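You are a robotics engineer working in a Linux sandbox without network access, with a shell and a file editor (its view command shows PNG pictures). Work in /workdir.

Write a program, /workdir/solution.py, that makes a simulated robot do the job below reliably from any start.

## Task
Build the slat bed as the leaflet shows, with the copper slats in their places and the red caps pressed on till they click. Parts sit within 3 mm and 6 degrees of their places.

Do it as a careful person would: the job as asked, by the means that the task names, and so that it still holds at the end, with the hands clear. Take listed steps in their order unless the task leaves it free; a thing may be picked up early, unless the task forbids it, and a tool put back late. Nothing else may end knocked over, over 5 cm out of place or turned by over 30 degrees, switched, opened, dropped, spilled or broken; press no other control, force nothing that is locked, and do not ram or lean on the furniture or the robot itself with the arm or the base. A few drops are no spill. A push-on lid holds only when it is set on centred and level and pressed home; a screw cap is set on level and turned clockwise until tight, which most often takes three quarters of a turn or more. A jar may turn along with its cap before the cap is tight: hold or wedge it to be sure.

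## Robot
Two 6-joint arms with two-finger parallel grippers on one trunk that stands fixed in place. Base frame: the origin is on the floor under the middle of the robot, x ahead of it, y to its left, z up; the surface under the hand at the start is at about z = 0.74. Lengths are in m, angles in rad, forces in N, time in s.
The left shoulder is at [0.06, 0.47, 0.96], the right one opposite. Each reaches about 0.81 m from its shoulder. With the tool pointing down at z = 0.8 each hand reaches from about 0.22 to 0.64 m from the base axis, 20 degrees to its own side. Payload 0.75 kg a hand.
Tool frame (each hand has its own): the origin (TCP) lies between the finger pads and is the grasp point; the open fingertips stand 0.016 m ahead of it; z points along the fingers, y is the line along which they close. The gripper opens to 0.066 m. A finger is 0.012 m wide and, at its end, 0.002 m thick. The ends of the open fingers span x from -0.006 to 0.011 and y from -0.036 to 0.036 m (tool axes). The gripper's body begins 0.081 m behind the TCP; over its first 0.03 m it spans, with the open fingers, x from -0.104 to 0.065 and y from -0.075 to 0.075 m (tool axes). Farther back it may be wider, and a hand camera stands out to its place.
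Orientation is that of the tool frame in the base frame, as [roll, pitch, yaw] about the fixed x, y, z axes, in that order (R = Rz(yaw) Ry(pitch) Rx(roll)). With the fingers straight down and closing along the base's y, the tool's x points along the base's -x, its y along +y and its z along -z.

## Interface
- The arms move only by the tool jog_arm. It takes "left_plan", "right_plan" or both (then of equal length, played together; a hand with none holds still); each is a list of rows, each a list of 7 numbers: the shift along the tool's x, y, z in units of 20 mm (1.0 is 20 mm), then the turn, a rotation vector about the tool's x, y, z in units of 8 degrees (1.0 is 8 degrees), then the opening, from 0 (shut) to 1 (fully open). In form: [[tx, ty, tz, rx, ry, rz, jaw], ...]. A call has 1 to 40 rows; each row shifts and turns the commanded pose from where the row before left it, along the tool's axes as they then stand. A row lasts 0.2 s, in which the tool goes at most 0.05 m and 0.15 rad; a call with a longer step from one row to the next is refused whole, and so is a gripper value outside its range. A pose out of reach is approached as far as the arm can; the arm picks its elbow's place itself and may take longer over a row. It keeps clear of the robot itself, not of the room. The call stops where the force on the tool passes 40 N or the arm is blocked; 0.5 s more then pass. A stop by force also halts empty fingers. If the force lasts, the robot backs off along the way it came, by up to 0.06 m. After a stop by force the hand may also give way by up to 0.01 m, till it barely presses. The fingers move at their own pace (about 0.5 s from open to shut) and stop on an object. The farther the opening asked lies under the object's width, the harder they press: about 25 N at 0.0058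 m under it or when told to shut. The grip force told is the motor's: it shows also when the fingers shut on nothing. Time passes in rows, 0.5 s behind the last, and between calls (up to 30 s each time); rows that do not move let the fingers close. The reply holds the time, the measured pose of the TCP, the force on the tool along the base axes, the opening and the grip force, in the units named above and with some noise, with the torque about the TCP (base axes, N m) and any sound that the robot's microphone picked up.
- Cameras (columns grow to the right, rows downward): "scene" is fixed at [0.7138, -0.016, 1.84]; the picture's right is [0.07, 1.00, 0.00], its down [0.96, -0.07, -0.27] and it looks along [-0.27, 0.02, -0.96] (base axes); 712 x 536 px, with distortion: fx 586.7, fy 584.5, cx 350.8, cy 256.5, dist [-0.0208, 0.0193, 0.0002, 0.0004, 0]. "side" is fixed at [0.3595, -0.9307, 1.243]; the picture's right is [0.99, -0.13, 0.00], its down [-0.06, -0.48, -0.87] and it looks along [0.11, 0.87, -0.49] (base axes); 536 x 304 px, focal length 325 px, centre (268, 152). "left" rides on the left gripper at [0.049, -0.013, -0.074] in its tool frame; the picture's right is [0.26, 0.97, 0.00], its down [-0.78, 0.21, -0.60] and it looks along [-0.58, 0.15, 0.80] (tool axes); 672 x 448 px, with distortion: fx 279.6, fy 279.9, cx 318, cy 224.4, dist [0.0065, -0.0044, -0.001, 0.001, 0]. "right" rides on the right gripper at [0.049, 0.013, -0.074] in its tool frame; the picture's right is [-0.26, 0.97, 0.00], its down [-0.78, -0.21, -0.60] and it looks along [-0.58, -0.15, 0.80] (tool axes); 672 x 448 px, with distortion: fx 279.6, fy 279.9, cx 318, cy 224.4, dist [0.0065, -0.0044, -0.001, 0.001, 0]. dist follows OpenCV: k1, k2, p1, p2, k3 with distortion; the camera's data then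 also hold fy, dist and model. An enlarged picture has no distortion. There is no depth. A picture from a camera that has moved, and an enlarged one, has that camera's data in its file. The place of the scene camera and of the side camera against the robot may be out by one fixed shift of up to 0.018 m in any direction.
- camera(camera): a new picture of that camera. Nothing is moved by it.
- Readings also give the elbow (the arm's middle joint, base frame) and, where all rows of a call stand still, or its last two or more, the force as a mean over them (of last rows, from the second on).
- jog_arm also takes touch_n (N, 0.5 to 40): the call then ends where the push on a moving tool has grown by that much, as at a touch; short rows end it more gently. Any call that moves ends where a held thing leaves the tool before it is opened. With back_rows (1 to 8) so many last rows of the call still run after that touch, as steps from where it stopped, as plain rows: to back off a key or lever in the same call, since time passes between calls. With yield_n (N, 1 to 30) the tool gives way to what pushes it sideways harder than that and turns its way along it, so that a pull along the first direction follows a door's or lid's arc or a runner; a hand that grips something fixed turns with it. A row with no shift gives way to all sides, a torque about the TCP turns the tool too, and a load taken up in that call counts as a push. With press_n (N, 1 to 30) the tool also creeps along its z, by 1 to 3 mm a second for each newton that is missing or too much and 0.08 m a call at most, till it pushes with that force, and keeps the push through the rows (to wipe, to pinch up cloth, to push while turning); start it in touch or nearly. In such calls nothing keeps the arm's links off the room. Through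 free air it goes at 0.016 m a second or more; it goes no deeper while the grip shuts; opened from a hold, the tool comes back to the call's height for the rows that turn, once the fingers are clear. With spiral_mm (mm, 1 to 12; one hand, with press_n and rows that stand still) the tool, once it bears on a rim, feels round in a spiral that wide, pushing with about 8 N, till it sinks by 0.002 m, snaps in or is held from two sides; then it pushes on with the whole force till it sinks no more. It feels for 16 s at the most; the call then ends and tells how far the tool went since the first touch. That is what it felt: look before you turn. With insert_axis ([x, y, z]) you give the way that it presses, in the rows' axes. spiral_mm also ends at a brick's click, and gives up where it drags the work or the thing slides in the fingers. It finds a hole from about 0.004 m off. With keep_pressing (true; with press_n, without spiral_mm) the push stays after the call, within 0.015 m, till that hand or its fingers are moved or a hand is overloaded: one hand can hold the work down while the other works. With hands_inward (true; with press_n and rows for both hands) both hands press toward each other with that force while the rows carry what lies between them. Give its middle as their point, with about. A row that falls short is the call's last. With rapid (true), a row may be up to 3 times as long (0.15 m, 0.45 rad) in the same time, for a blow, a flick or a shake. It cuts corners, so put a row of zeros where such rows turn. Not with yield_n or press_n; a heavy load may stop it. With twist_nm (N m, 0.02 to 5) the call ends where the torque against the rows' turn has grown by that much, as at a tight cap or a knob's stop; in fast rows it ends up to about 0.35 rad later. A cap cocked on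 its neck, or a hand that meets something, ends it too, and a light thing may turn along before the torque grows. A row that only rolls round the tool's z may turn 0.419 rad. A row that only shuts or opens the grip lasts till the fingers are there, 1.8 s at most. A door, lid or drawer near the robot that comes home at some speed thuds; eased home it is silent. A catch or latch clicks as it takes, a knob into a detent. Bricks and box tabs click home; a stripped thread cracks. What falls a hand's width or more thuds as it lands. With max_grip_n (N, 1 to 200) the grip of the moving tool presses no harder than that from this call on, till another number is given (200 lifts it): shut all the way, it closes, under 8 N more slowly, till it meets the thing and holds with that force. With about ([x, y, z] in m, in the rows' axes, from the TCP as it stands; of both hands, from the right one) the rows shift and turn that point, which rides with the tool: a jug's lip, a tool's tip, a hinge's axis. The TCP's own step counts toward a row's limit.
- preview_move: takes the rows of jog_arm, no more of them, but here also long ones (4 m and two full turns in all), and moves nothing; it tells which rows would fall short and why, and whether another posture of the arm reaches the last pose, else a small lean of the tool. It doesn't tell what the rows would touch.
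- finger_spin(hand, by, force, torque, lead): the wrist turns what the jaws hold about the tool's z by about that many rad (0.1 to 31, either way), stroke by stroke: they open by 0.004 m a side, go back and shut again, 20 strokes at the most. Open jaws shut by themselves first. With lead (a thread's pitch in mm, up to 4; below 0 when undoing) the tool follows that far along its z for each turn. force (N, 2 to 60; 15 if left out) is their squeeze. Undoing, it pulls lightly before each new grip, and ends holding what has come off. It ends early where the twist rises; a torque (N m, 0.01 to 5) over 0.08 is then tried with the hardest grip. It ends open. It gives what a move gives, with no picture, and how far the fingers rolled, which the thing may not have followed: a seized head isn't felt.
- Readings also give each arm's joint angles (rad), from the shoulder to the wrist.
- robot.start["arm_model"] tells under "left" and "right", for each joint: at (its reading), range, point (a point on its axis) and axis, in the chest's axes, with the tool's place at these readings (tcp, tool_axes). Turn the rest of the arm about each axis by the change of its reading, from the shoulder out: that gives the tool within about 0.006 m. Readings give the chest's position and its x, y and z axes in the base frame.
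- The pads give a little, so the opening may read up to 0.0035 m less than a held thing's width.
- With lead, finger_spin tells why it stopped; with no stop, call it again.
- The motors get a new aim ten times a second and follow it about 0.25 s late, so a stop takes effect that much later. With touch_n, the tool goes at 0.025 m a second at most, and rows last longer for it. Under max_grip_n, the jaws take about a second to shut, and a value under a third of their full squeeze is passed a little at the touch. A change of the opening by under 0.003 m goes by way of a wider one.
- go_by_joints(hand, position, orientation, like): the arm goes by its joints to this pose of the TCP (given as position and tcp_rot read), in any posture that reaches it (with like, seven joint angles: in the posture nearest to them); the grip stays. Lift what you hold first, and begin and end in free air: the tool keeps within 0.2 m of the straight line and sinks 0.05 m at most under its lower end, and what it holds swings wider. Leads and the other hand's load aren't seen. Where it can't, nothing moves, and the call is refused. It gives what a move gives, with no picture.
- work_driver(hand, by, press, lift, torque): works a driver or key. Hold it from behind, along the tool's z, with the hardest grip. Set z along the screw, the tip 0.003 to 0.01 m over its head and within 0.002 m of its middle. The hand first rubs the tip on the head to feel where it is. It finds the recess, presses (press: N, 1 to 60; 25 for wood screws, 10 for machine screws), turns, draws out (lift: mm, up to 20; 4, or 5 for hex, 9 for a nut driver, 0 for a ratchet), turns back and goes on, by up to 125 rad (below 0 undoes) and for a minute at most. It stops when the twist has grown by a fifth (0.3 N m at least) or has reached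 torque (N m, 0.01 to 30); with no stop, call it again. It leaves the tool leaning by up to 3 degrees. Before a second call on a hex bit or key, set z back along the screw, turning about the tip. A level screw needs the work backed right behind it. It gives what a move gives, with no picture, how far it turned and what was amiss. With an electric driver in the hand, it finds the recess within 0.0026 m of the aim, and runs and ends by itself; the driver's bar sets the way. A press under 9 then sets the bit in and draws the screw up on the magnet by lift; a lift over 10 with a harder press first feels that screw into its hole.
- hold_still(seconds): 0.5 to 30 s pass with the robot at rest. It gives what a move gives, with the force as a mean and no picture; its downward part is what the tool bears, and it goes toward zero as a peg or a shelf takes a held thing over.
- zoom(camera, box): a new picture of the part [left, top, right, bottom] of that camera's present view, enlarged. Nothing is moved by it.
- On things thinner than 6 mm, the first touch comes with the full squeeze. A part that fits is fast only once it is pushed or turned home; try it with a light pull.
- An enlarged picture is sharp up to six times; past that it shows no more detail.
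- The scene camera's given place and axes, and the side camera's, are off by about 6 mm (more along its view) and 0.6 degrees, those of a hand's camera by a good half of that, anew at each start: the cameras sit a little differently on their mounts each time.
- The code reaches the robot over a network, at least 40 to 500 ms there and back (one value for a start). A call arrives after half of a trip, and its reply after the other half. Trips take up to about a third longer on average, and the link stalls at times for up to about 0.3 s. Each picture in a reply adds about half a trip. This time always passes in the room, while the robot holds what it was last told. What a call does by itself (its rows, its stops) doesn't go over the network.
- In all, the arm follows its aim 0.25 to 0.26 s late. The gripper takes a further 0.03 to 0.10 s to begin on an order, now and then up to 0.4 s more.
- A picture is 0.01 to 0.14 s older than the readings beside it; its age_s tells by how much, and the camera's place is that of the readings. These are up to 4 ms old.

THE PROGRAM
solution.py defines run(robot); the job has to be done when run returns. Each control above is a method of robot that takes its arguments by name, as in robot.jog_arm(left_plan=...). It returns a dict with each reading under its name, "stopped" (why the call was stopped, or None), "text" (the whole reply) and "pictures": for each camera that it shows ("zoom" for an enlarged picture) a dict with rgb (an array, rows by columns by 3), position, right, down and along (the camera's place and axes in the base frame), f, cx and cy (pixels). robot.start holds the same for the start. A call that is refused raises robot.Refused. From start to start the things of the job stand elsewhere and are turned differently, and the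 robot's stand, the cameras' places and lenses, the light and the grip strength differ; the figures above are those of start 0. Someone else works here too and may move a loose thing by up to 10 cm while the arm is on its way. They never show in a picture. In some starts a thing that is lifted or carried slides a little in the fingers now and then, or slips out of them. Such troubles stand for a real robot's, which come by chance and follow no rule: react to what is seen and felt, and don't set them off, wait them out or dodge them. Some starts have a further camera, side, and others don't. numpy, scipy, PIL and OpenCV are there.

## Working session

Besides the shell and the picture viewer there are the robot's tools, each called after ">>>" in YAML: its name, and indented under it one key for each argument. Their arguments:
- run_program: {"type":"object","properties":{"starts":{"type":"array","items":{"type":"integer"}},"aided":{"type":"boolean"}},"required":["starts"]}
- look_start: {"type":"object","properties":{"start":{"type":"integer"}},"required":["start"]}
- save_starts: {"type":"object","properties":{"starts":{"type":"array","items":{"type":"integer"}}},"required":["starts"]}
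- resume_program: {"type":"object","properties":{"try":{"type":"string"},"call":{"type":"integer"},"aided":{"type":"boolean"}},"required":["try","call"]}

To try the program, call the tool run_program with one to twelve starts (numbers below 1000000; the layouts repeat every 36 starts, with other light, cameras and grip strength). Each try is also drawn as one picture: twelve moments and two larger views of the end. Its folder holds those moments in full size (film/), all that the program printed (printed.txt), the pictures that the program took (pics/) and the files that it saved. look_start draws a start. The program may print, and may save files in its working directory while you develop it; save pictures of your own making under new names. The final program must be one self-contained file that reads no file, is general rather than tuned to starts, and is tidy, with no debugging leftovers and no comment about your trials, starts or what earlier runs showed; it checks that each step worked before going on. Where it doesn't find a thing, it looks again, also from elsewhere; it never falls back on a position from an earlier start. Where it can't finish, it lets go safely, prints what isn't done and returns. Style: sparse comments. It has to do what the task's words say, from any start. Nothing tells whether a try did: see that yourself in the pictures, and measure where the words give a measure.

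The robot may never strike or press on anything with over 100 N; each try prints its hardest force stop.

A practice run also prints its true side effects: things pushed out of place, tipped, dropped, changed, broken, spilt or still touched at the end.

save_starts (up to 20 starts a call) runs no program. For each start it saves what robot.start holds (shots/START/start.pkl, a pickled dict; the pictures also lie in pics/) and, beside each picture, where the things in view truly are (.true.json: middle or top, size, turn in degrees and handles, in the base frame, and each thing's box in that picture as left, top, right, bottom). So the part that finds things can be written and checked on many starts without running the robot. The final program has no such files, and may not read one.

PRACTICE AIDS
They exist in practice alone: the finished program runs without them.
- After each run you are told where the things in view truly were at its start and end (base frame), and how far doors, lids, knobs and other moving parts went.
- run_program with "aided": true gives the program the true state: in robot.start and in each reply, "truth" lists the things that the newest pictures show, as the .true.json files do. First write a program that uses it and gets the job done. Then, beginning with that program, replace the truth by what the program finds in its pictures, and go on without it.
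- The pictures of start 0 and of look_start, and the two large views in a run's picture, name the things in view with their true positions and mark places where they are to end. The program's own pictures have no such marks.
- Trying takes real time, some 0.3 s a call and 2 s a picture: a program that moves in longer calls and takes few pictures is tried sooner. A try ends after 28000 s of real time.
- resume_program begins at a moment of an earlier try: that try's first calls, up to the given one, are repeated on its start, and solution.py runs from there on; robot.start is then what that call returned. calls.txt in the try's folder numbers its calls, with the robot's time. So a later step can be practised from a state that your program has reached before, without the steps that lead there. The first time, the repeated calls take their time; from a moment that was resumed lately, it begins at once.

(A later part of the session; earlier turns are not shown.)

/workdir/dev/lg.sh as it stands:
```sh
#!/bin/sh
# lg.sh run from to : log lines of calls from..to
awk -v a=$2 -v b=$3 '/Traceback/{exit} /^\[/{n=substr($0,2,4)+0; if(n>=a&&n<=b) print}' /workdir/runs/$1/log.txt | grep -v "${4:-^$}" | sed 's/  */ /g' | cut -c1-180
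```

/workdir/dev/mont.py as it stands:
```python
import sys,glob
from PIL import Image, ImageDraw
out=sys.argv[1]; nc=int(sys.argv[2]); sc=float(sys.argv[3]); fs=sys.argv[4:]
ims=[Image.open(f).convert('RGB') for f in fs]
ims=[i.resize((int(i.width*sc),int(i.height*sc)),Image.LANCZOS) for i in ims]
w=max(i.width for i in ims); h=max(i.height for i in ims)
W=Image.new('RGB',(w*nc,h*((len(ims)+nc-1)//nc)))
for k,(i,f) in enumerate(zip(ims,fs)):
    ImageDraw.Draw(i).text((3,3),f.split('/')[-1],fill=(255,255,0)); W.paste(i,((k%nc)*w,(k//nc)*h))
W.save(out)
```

```bash
cd /workdir; sh dev/lg.sh 030_start157 0 30 'jog' | cut -c1-170 | head -40; ls runs/030_start157/pics/*.png | sed 's/.*\///' | tr '\n' ' '; d=runs/030_start157; python dev/mont.py v/c.png 2 0.9 $(ls $d/pics/*_scene.png | sed -n 2p) $(ls $d/pics/*_right.png | sed -n 2p) $(ls $d/f/*.jpg | tail -2)
```

```text
[ 0] survey
[ 1] . go_ l n0 F[1.8 7. 2.5] o65.9 
[ 2] . go_ r n0 F[ 0.1 -7.7 3.3] o66.0 
[ 3] find frame tray rack
[ 4] locate frame 
[ 5] fit 0005_001 scene f1298 frame:0.87/556 z2=1 d [ 0.9 0.8 -0. ] (469.2 -3.9 740.0 | -2.6 t0.0) 0.3s
[ 5] locate tray 
[ 6] fit 0006_002 scene f1202 tray:0.79/342 co:0.77/233 co:0.72/234 z2=3 d [ -2.7 -10. 0. ] (489.3 -387.0 740.0 | 0.4 t0.0) 0.6s
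[ 6] locate rack 
[ 7] fit 0007_003 scene f1353 rack:0.43/310 sl:0.27/112 sl:0.76/122 sl:0.84/144 sl:0.78/111 sl:0.82/110 z2=10 d [-2. 1.3 -0. ] (472.1 225.0 740.0 | -0.2 t0.1) 0.5s
[ 8] fit 0008_004 scene f1492 rack:0.52/261 sl:0.64/100 sl:0.23/123 sl:0.14/121 sl:0.37/121 sl:0.37/121 z2=38 d [7. 3.1 0.1] (560.1 -380.9 740.1 | 0.1 t0.1) 0.7s
[ 9] find pan fence fence
[ 10] locate pan 
[ 11] fit 0011_005 scene f1991 pan:0.45/329 z2=1 d [2.6 1.3 0. ] (475.6 248.3 740.0 | -0.5 t0.0) 0.3s
[ 12] fit 0012_006 scene f2029 pan:0.61/288 z2=15 d [ 1.8 -18.5 -0. ] (472.7 150.5 740.0 | -0.2 t0.0) 0.2s
[ 12] locate fence 
[ 12] locate fence 
[ 13] locate fence 
[ 13] locate fence 
[ 16] locate fence left
[ 16] locate fence left
[ 18] locate fence left
[ 18] locate fence left
[ 21] locate fence right
[ 21] locate fence right
[ 23] locate fence right
[ 23] locate fence right
[ 23] TROUBLE cannot find the fence
000_left.png 000_right.png 000_scene.png 000_side.png 004_scene.png 005_scene.png 006_zoom.png 007_zoom.png 008_zoom.png 010_zoom.png 011_zoom.png 012_scene.png 013_zoom.png 014_zoom.png 015_scene.png 019_left.png 022_left.png 026_right.png 029_right.png 
```

View /workdir/v/c.png

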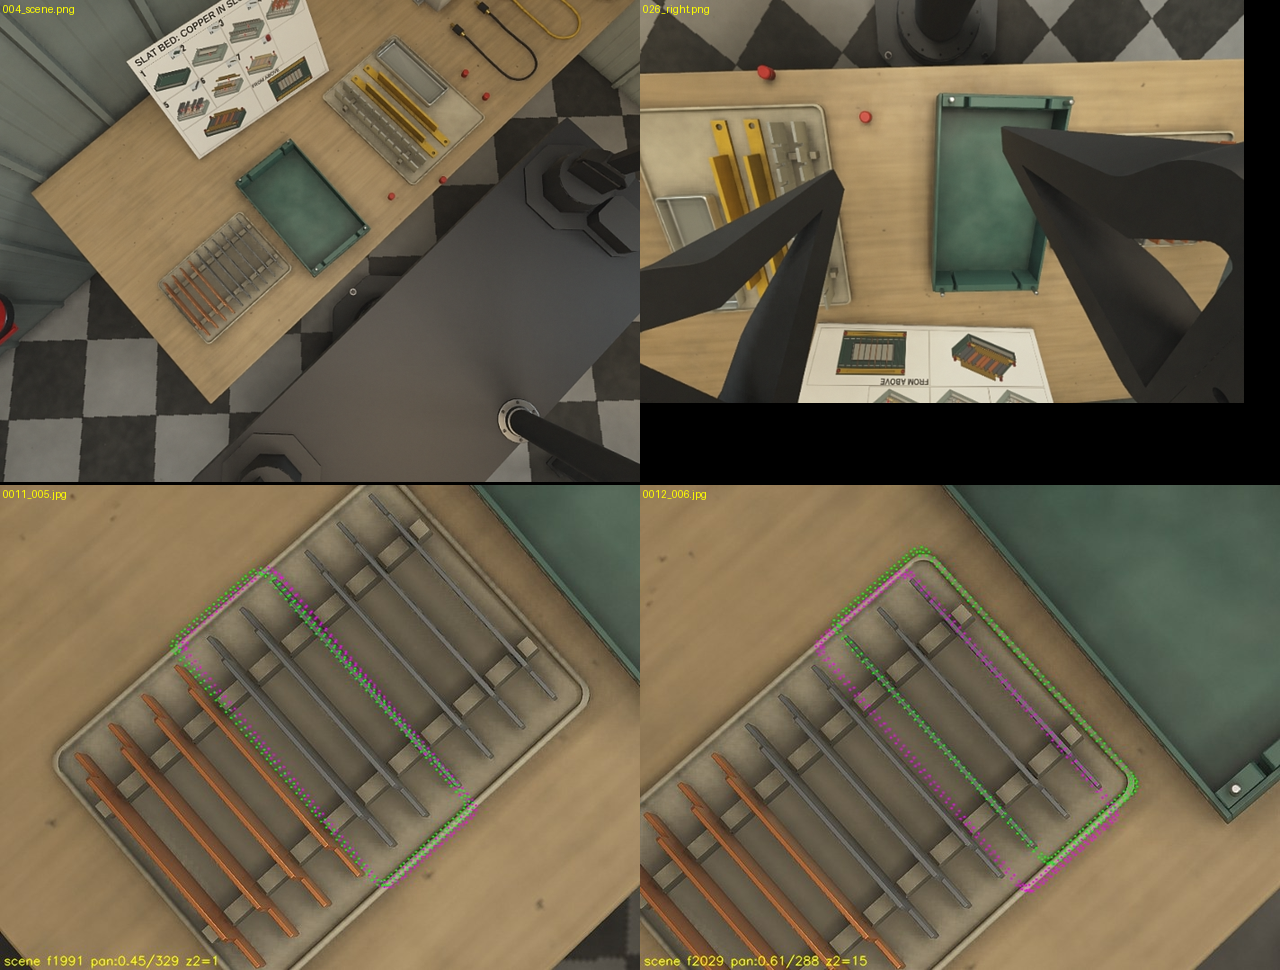

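```bash
cd /workdir; sh dev/lg.sh 030_start57 104 142 'xxxx' | cut -c1-190 | head -90
```

```text
[ 104] fit 0104_040 left f280 comb:0.58/174 z2=6 d [ 1.3 -1. -4.1] (323.1 -81.4 851.3 | -29.6 t3.7) 0.2s
[ 104] fit 0104_041 left f280 comb:0.59/173 z2=2 d [ 1.3 -1.2 -4.2] (323.1 -81.6 851.3 | -29.6 t4.1) 0.2s
[ 104] grasp left comb (0.0 0.0 0.0 | 180.0 t0.0) 
[ 105] . jog l n14 F[-2.7 8.8 0.7] o20.6 err [-0.9 0.4 -0.9]
[ 105] miss [-0.9 0.4 -1. ] [1. 1.]
[ 106] . jog l n4 F[-2.5 7.5 1.5] o3.9 
[ 107] . jog r n4 F[-5.3 -4.3 -0.8] o19.7 
[ 108] . jog r n9 F[ 0.7 -0.9 -4. ] o19.7 err [ 0.1 -0.4 1.3]
[ 108] insert left comb (0.0 54.0 9.1 | 180.0 t0.0)
[ 109] . jog l n17 F[-6.3 3.7 3.8] o3.7 err [-9.4 -3.6 0.3]
[ 109] watch right comb 
[ 110] . jog r n34 F[ 7.1 2.9 -2.2] o66.3 err [0.7 0.3 1.1]
[ 110] inspect left comb
[ 111] . hol 
[ 112] fit 0112_042 right f627 comb:0.20/295 fr:0.64/349 z2=2 d [ 0.7 -0.4 0.6] (417.6 21.5 800.9 | 152.1 t0.5) 0.4s
[ 112] fit 0112_043 right f627 comb:0.65/297 fr:0.70/329 z2=16 d [ -7.3 3.8 -13.3] (409.6 25.7 787.0 | 152.3 t15.7) 0.2s
[ 112] fit 0112_044 right f627 comb:0.65/297 fr:0.70/329 z2=5 d [ -7.3 3.8 -13.3] (409.6 25.8 787.0 | 152.3 t15.8) 0.2s
[ 113] . hol 
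[ 114] fit 0114_045 left f280 comb:0.59/180 fr:0.90/167 z2=1 d [ 0. 0.3 -0.1] (409.5 26.5 786.5 | 152.5 t15.9) 0.2s
[ 114] fit 0114_046 left f280 comb:0.59/180 fr:0.90/167 z2=1 d [ 0. 0.3 -0.1] (409.5 26.6 786.4 | 152.5 t15.9) 0.2s
[ 114] fit 0114_047 left f280 comb:0.59/180 fr:0.90/167 z2=1 d [ 0. 0.4 -0.1] (409.5 26.6 786.5 | 152.6 t15.9) 0.2s
[ 114] -> inspect (-16.1 47.9 46.7 | -179.3 t15.9) doubt 0.39
[ 115] . jog l n12 F[-12.1 10.1 13.6] o4.1 err [-12.1 -6.2 3.5]
[ 115] inspect left comb
[ 116] . hol 
[ 117] fit 0117_048 right f632 comb:0.39/267 fr:0.69/320 z2=15 d [-4.1 2.2 -6.5] (409.8 20.0 771.1 | 151.6 t5.1) 0.4s
[ 117] fit 0117_049 right f632 comb:0.62/264 fr:0.69/336 z2=6 d [-5.4 3.3 -6.8] (408.5 21.1 770.8 | 151.6 t8.2) 0.3s
[ 117] fit 0117_050 right f632 comb:0.62/266 fr:0.69/337 z2=2 d [-5.4 3.4 -6.9] (408.5 21.2 770.8 | 151.7 t8.2) 0.2s
[ 118] . hol 
[ 119] fit 0119_051 left f280 comb:0.25/229 fr:0.87/144 z2=1 d [-0.2 0. 0.2] (408.4 21.0 771.0 | 151.7 t8.3) 0.3s
[ 119] fit 0119_052 left f280 comb:0.27/232 fr:0.87/143 z2=1 d [-0.3 0.3 0.3] (408.3 21.2 771.1 | 151.8 t8.6) 0.2s
[ 119] fit 0119_053 left f280 comb:0.38/245 fr:0.88/141 z2=6 d [-15.4 7.3 -10.2] (393.2 28.3 760.6 | 150.9 t27.9) 0.3s
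[ 120] . hol 
[ 121] fit 0121_054 scene f2824 comb:0.47/223 fr:0.81/452 z2=6 d [ 0.3 1. -0.6] (408.9 21.8 770.2 | 151.9 t8.3) 0.2s
[ 121] fit 0121_055 scene f2824 comb:0.72/212 fr:0.82/452 z2=8 d [-3.7 2.9 -4.4] (404.9 23.7 766.4 | 152.1 t14.3) 0.1s
[ 121] fit 0121_056 scene f2824 comb:0.76/215 fr:0.81/452 z2=5 d [-2.7 2.9 -2.9] (405.9 23.7 767.9 | 152.5 t13.2) 0.2s
[ 121] -> inspect (-14.4 43.5 30.4 | -180.0 t8.4) doubt 0.33
[ 122] . jog l n9 F[-4.9 -3. -5.9] o4.2 err [-14.8 -8.2 -0.9]
[ 122] inspect left comb
[ 123] . hol 
[ 124] fit 0124_057 right f621 comb:0.20/250 fr:0.63/382 z2=2 d [-0.1 -0. 1. ] (415.9 16.9 802.9 | 151.2 t1.0) 0.4s
[ 124] fit 0124_058 right f621 comb:0.60/258 fr:0.68/367 z2=16 d [ -8. 4.5 -11.3] (408.0 21.4 790.6 | 151.0 t15.7) 0.3s
[ 124] fit 0124_059 right f621 comb:0.60/262 fr:0.68/367 z2=5 d [ -8.1 4.8 -11.4] (407.9 21.7 790.5 | 151.2 t15.8) 0.2s
[ 125] . hol 
[ 126] fit 0126_060 left f280 comb:0.14/238 fr:0.81/143 z2=1 d [ 0. -0.3 0.4] (416.6 17.4 802.5 | 151.2 t1.1) 0.2s
[ 126] fit 0126_061 left f280 comb:0.21/238 fr:0.80/146 z2=6 d [ -4. 2. -10.9] (412.6 19.6 791.2 | 151.2 t7.4) 0.2s
[ 126] fit 0126_062 left f280 comb:0.22/246 fr:0.83/142 z2=5 d [ -8.2 4. -11.5] (408.4 21.6 790.5 | 150.6 t16.1) 0.2s
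[ 127] . hol 
[ 128] fit 0128_063 scene f2795 comb:0.18/220 fr:0.81/482 z2=1 d [ 0. 0.6 -1.6] (417.1 18.8 800.9 | 151.3 t1.4) 0.2s
[ 128] fit 0128_064 scene f2795 comb:0.70/215 fr:0.80/487 z2=32 d [-12.1 7. -15.7] (404.9 25.2 786.8 | 151.5 t21.8) 0.2s
[ 128] fit 0128_065 scene f2795 comb:0.63/216 fr:0.80/487 z2=8 d [-13. 8.2 -12.6] (404.0 26.5 789.9 | 151.9 t21.0) 0.2s
[ 128] -> inspect (-20.9 45.3 50.1 | -180.0 t21.1) doubt 1.24
[ 128] TROUBLE the left hand cannot reach [0.4 0.1 0.8]
[ 128] recover
[ 129] . jog r n39 F[-0.1 -2.3 -3.6] o66.3 err [ 0.7 -0.5 -1.3]
[ 130] . jog l n40 F[ 9.6 1.5 -3. ] o3.9 
[ 131] . jog l n31 F[-0.1 2.1 -6.3] o3.9 err [-0.1 -1.5 -3.2]
[ 132] . hol 
[ 133] fit 0133_066 scene f1967 frame:0.84/607 pa:0.74/298 z2=0 d [ 0. -0. -0.] (401.1 -23.3 739.7 | -28.2 t0.1) 0.1s
[ 133] fit comb
[ 133] route comb (426.6 24.3 748.9 | -28.2 t0.1)
[ 133] -> route None
[ 133] route comb 
[ 133] -> route [('left', 'x45 l-64 t16', '0.5'), ('right', 'x0 l0 t16', '0.0')]
[ 134] . jog l n40 F[-7.3 6.3 -0.1] o3.9 
[ 135] . jog l n6 F[-6.9 6.5 -0.2] o3.9 err [-0.2 1.5 -3.5]
[ 135] take right comb (0.0 0.0 0.0 | 180.0 t0.0) 
[ 135] poise right comb (-3.0 0.0 32.5 | -0.0 t0.0)
[ 136] . jog r n40 F[-7.6 -7.6 -3.4] o66.3 
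[ 137] . jog r n7 F[-7. -8.7 -2.2] o66.3 err [ 0.2 -0.9 -0.2]
[ 138] . hol 
[ 139] fit 0139_067 right f280 comb:0.43/190 z2=7 d [-1.7 -0.4 0.7] (389.1 -79.7 855.1 | 89.1 t0.1) 0.2s
[ 139] fit 0139_068 right f280 comb:0.58/189 z2=15 d [-2.8 -4.1 -8.5] (388.1 -83.4 845.9 | 88.5 t7.0) 0.2s
[ 139] TROUBLE the comb is not where it was
[ 139] recover
[ 140] . jog r n40 F[ 1.5 -8.1 1.4] o66.3 
[ 141] . jog r n7 F[ 1.7 -7.8 2.7] o66.3 err [ 0.6 0.3 -0.5]
[ 142] . jog l n40 F[ 2.4 8.5 -0.7] o3.8 
```

```bash
cd /workdir; sh dev/lg.sh 030_start57 88 104 'xxxx' | cut -c1-190 | head -40; d=runs/030_start57/f; python dev/mont.py v/c.png 2 0.95 $d/0104_041.jpg $d/0112_043.jpg $d/0117_049.jpg $d/0139_068.jpg
```

```text
[ 88] fit 0088_034 left f781 pan:0.72/272 fr:0.73/277 z2=1 d [-0.1 -0.1 -0.3] (400.8 -23.1 746.7 | 152.1 t0.3) 0.2s
[ 89] . hol 
[ 90] fit 0090_035 right f280 pan:0.61/106 fr:0.80/86 z2=2 d [0.2 0.1 0.1] (401.0 -23.0 746.7 | 152.0 t0.3) 0.2s
[ 90] -> inspect (-0.1 0.3 7.2 | -179.8 t0.2) doubt 0.37
[ 90] miss [0. 0. 1.8] [0. 1.8]
[ 90] release right 
[ 91] . jog r n4 F[-3.7 -3.6 2.5] o13.0 
[ 92] . jog r n13 F[ 1. 0.6 -4.8] o12.4 err [ 0.4 -0.7 0.3]
[ 93] . jog r n4 F[ 0.8 1.8 -3.1] o66.2 
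[ 93] inspect right pan
[ 94] fit 0094_036 left f780 pan:0.76/282 fr:0.72/303 z2=2 d [-0.2 -0.8 -0.3] (400.8 -23.8 746.4 | 152.0 t0.2) 0.3s
[ 95] fit 0095_037 right f280 pan:0.76/224 fr:0.81/327 z2=3 d [0.1 0.3 0.1] (400.9 -23.5 746.5 | 152.0 t0.2) 0.3s
[ 95] -> inspect (-0.0 -0.2 7.1 | -179.8 t0.1) doubt 0.31
[ 95] fit comb
[ 95] route comb (426.5 24.3 748.7 | -28.2 t0.1)
[ 95] -> route [('right', 'x26 l-20 t16', '0.3'), ('left', 'x52 l-20 t16', '1.5')]
[ 95] take right comb (0.0 0.0 0.0 | 180.0 t0.0) 
[ 95] poise right comb (-32.2 0.0 32.5 | -0.0 t20.0)
[ 96] . jog r n14 F[ 7.2 6.1 -3.1] o66.2 err [0.7 0.3 1.6]
[ 97] fit 0097_038 right f280 comb:0.60/188 tr:0.65/111 co:0.62/177 z2=2 d [ 0.6 0.4 -0. ] (492.7 -219.9 749.4 | -0.4 t0.1) 0.2s
[ 97] fit 0097_039 right f280 comb:0.61/188 tr:0.65/111 co:0.62/177 z2=3 d [ 0.6 0.6 -0.2] (492.7 -219.7 749.2 | -0.4 t0.1) 0.1s
[ 97] grasp right comb (0.0 0.0 0.0 | 180.0 t0.0) 
[ 98] . jog r n14 F[-5.8 -3. 3.7] o19.6 err [-0.2 0.5 0.9]
[ 98] miss [-0.2 0.6 1. ] [0.6 1. ]
[ 99] . jog r n4 F[-7.8 -4.4 3.7] o3.9 
[ 100] . jog r n40 F[-7.3 -6.5 -5. ] o3.8 
[ 101] . jog r n18 F[-6.1 -8.1 -4.1] o3.8 err [ 0.9 -1. -1.1]
[ 101] take left comb (0.0 0.0 0.0 | 180.0 t0.0) 
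[ 101] poise left comb (-58.2 0.0 32.5 | -0.0 t20.0)
[ 102] . jog l n37 F[-4.8 11.8 -1.7] o65.9 err [ 0.1 -0.1 -1.8]
[ 103] . hol 
[ 104] fit 0104_040 left f280 comb:0.58/174 z2=6 d [ 1.3 -1. -4.1] (323.1 -81.4 851.3 | -29.6 t3.7) 0.2s
[ 104] fit 0104_041 left f280 comb:0.59/173 z2=2 d [ 1.3 -1.2 -4.2] (323.1 -81.6 851.3 | -29.6 t4.1) 0.2s
[ 104] grasp left comb (0.0 0.0 0.0 | 180.0 t0.0) 
```

View /workdir/v/c.png

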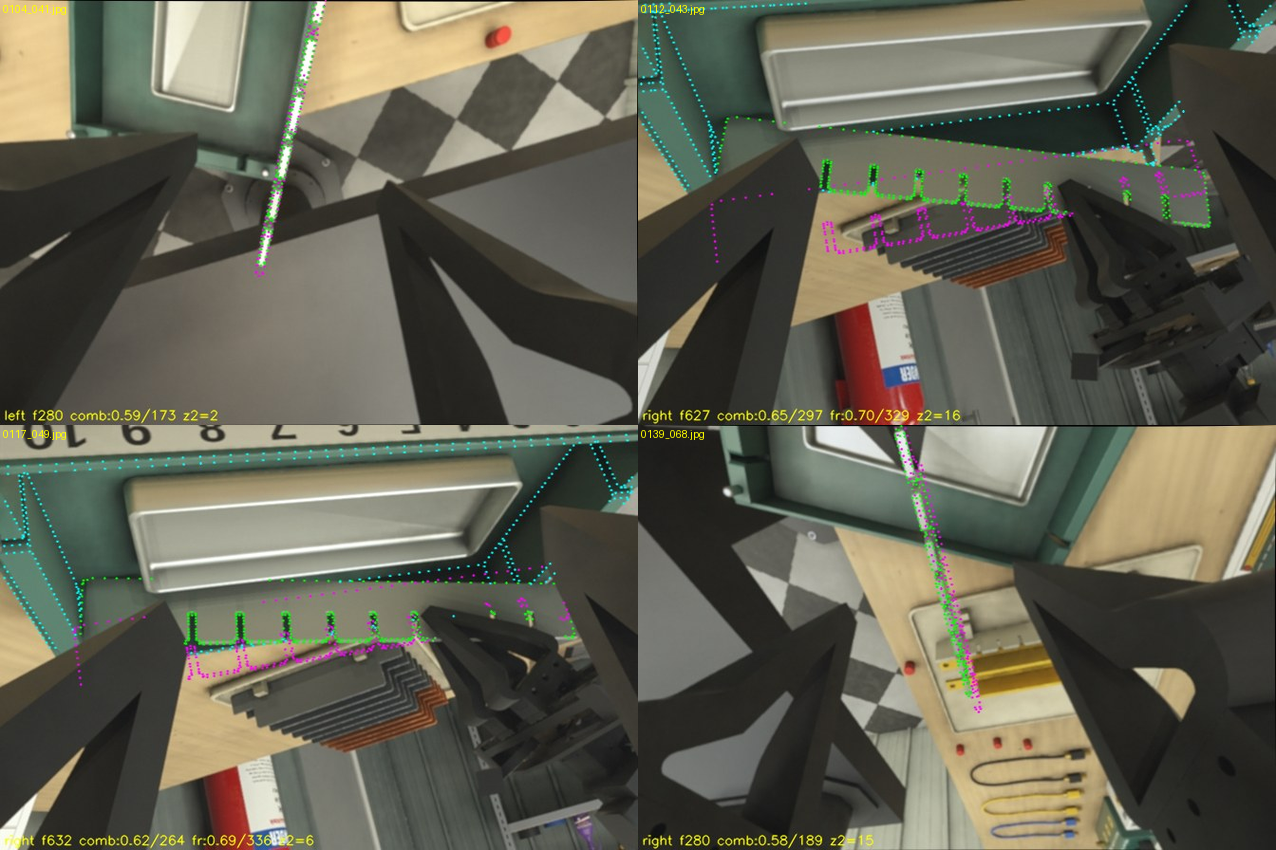

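```bash
cd /workdir; ls; wc -l src/*.py; ls runs | tail -12; cat dev/build.sh
```

```text
dev
pics
runs
shots
solution.py
src
start0
v
   415 src/a_geometry.py
   426 src/b_vision.py
   301 src/c_arm.py
   184 src/d_cell.py
   816 src/e_job.py
  2142 total
028_start127
028_start154
029_start0
029_start1
030_start157
030_start161
030_start163
030_start56
030_start57
030_start59
030_start60
030_start94
#!/bin/sh
cd /workdir; cat src/[a-z]_*.py > dev/core.py
```

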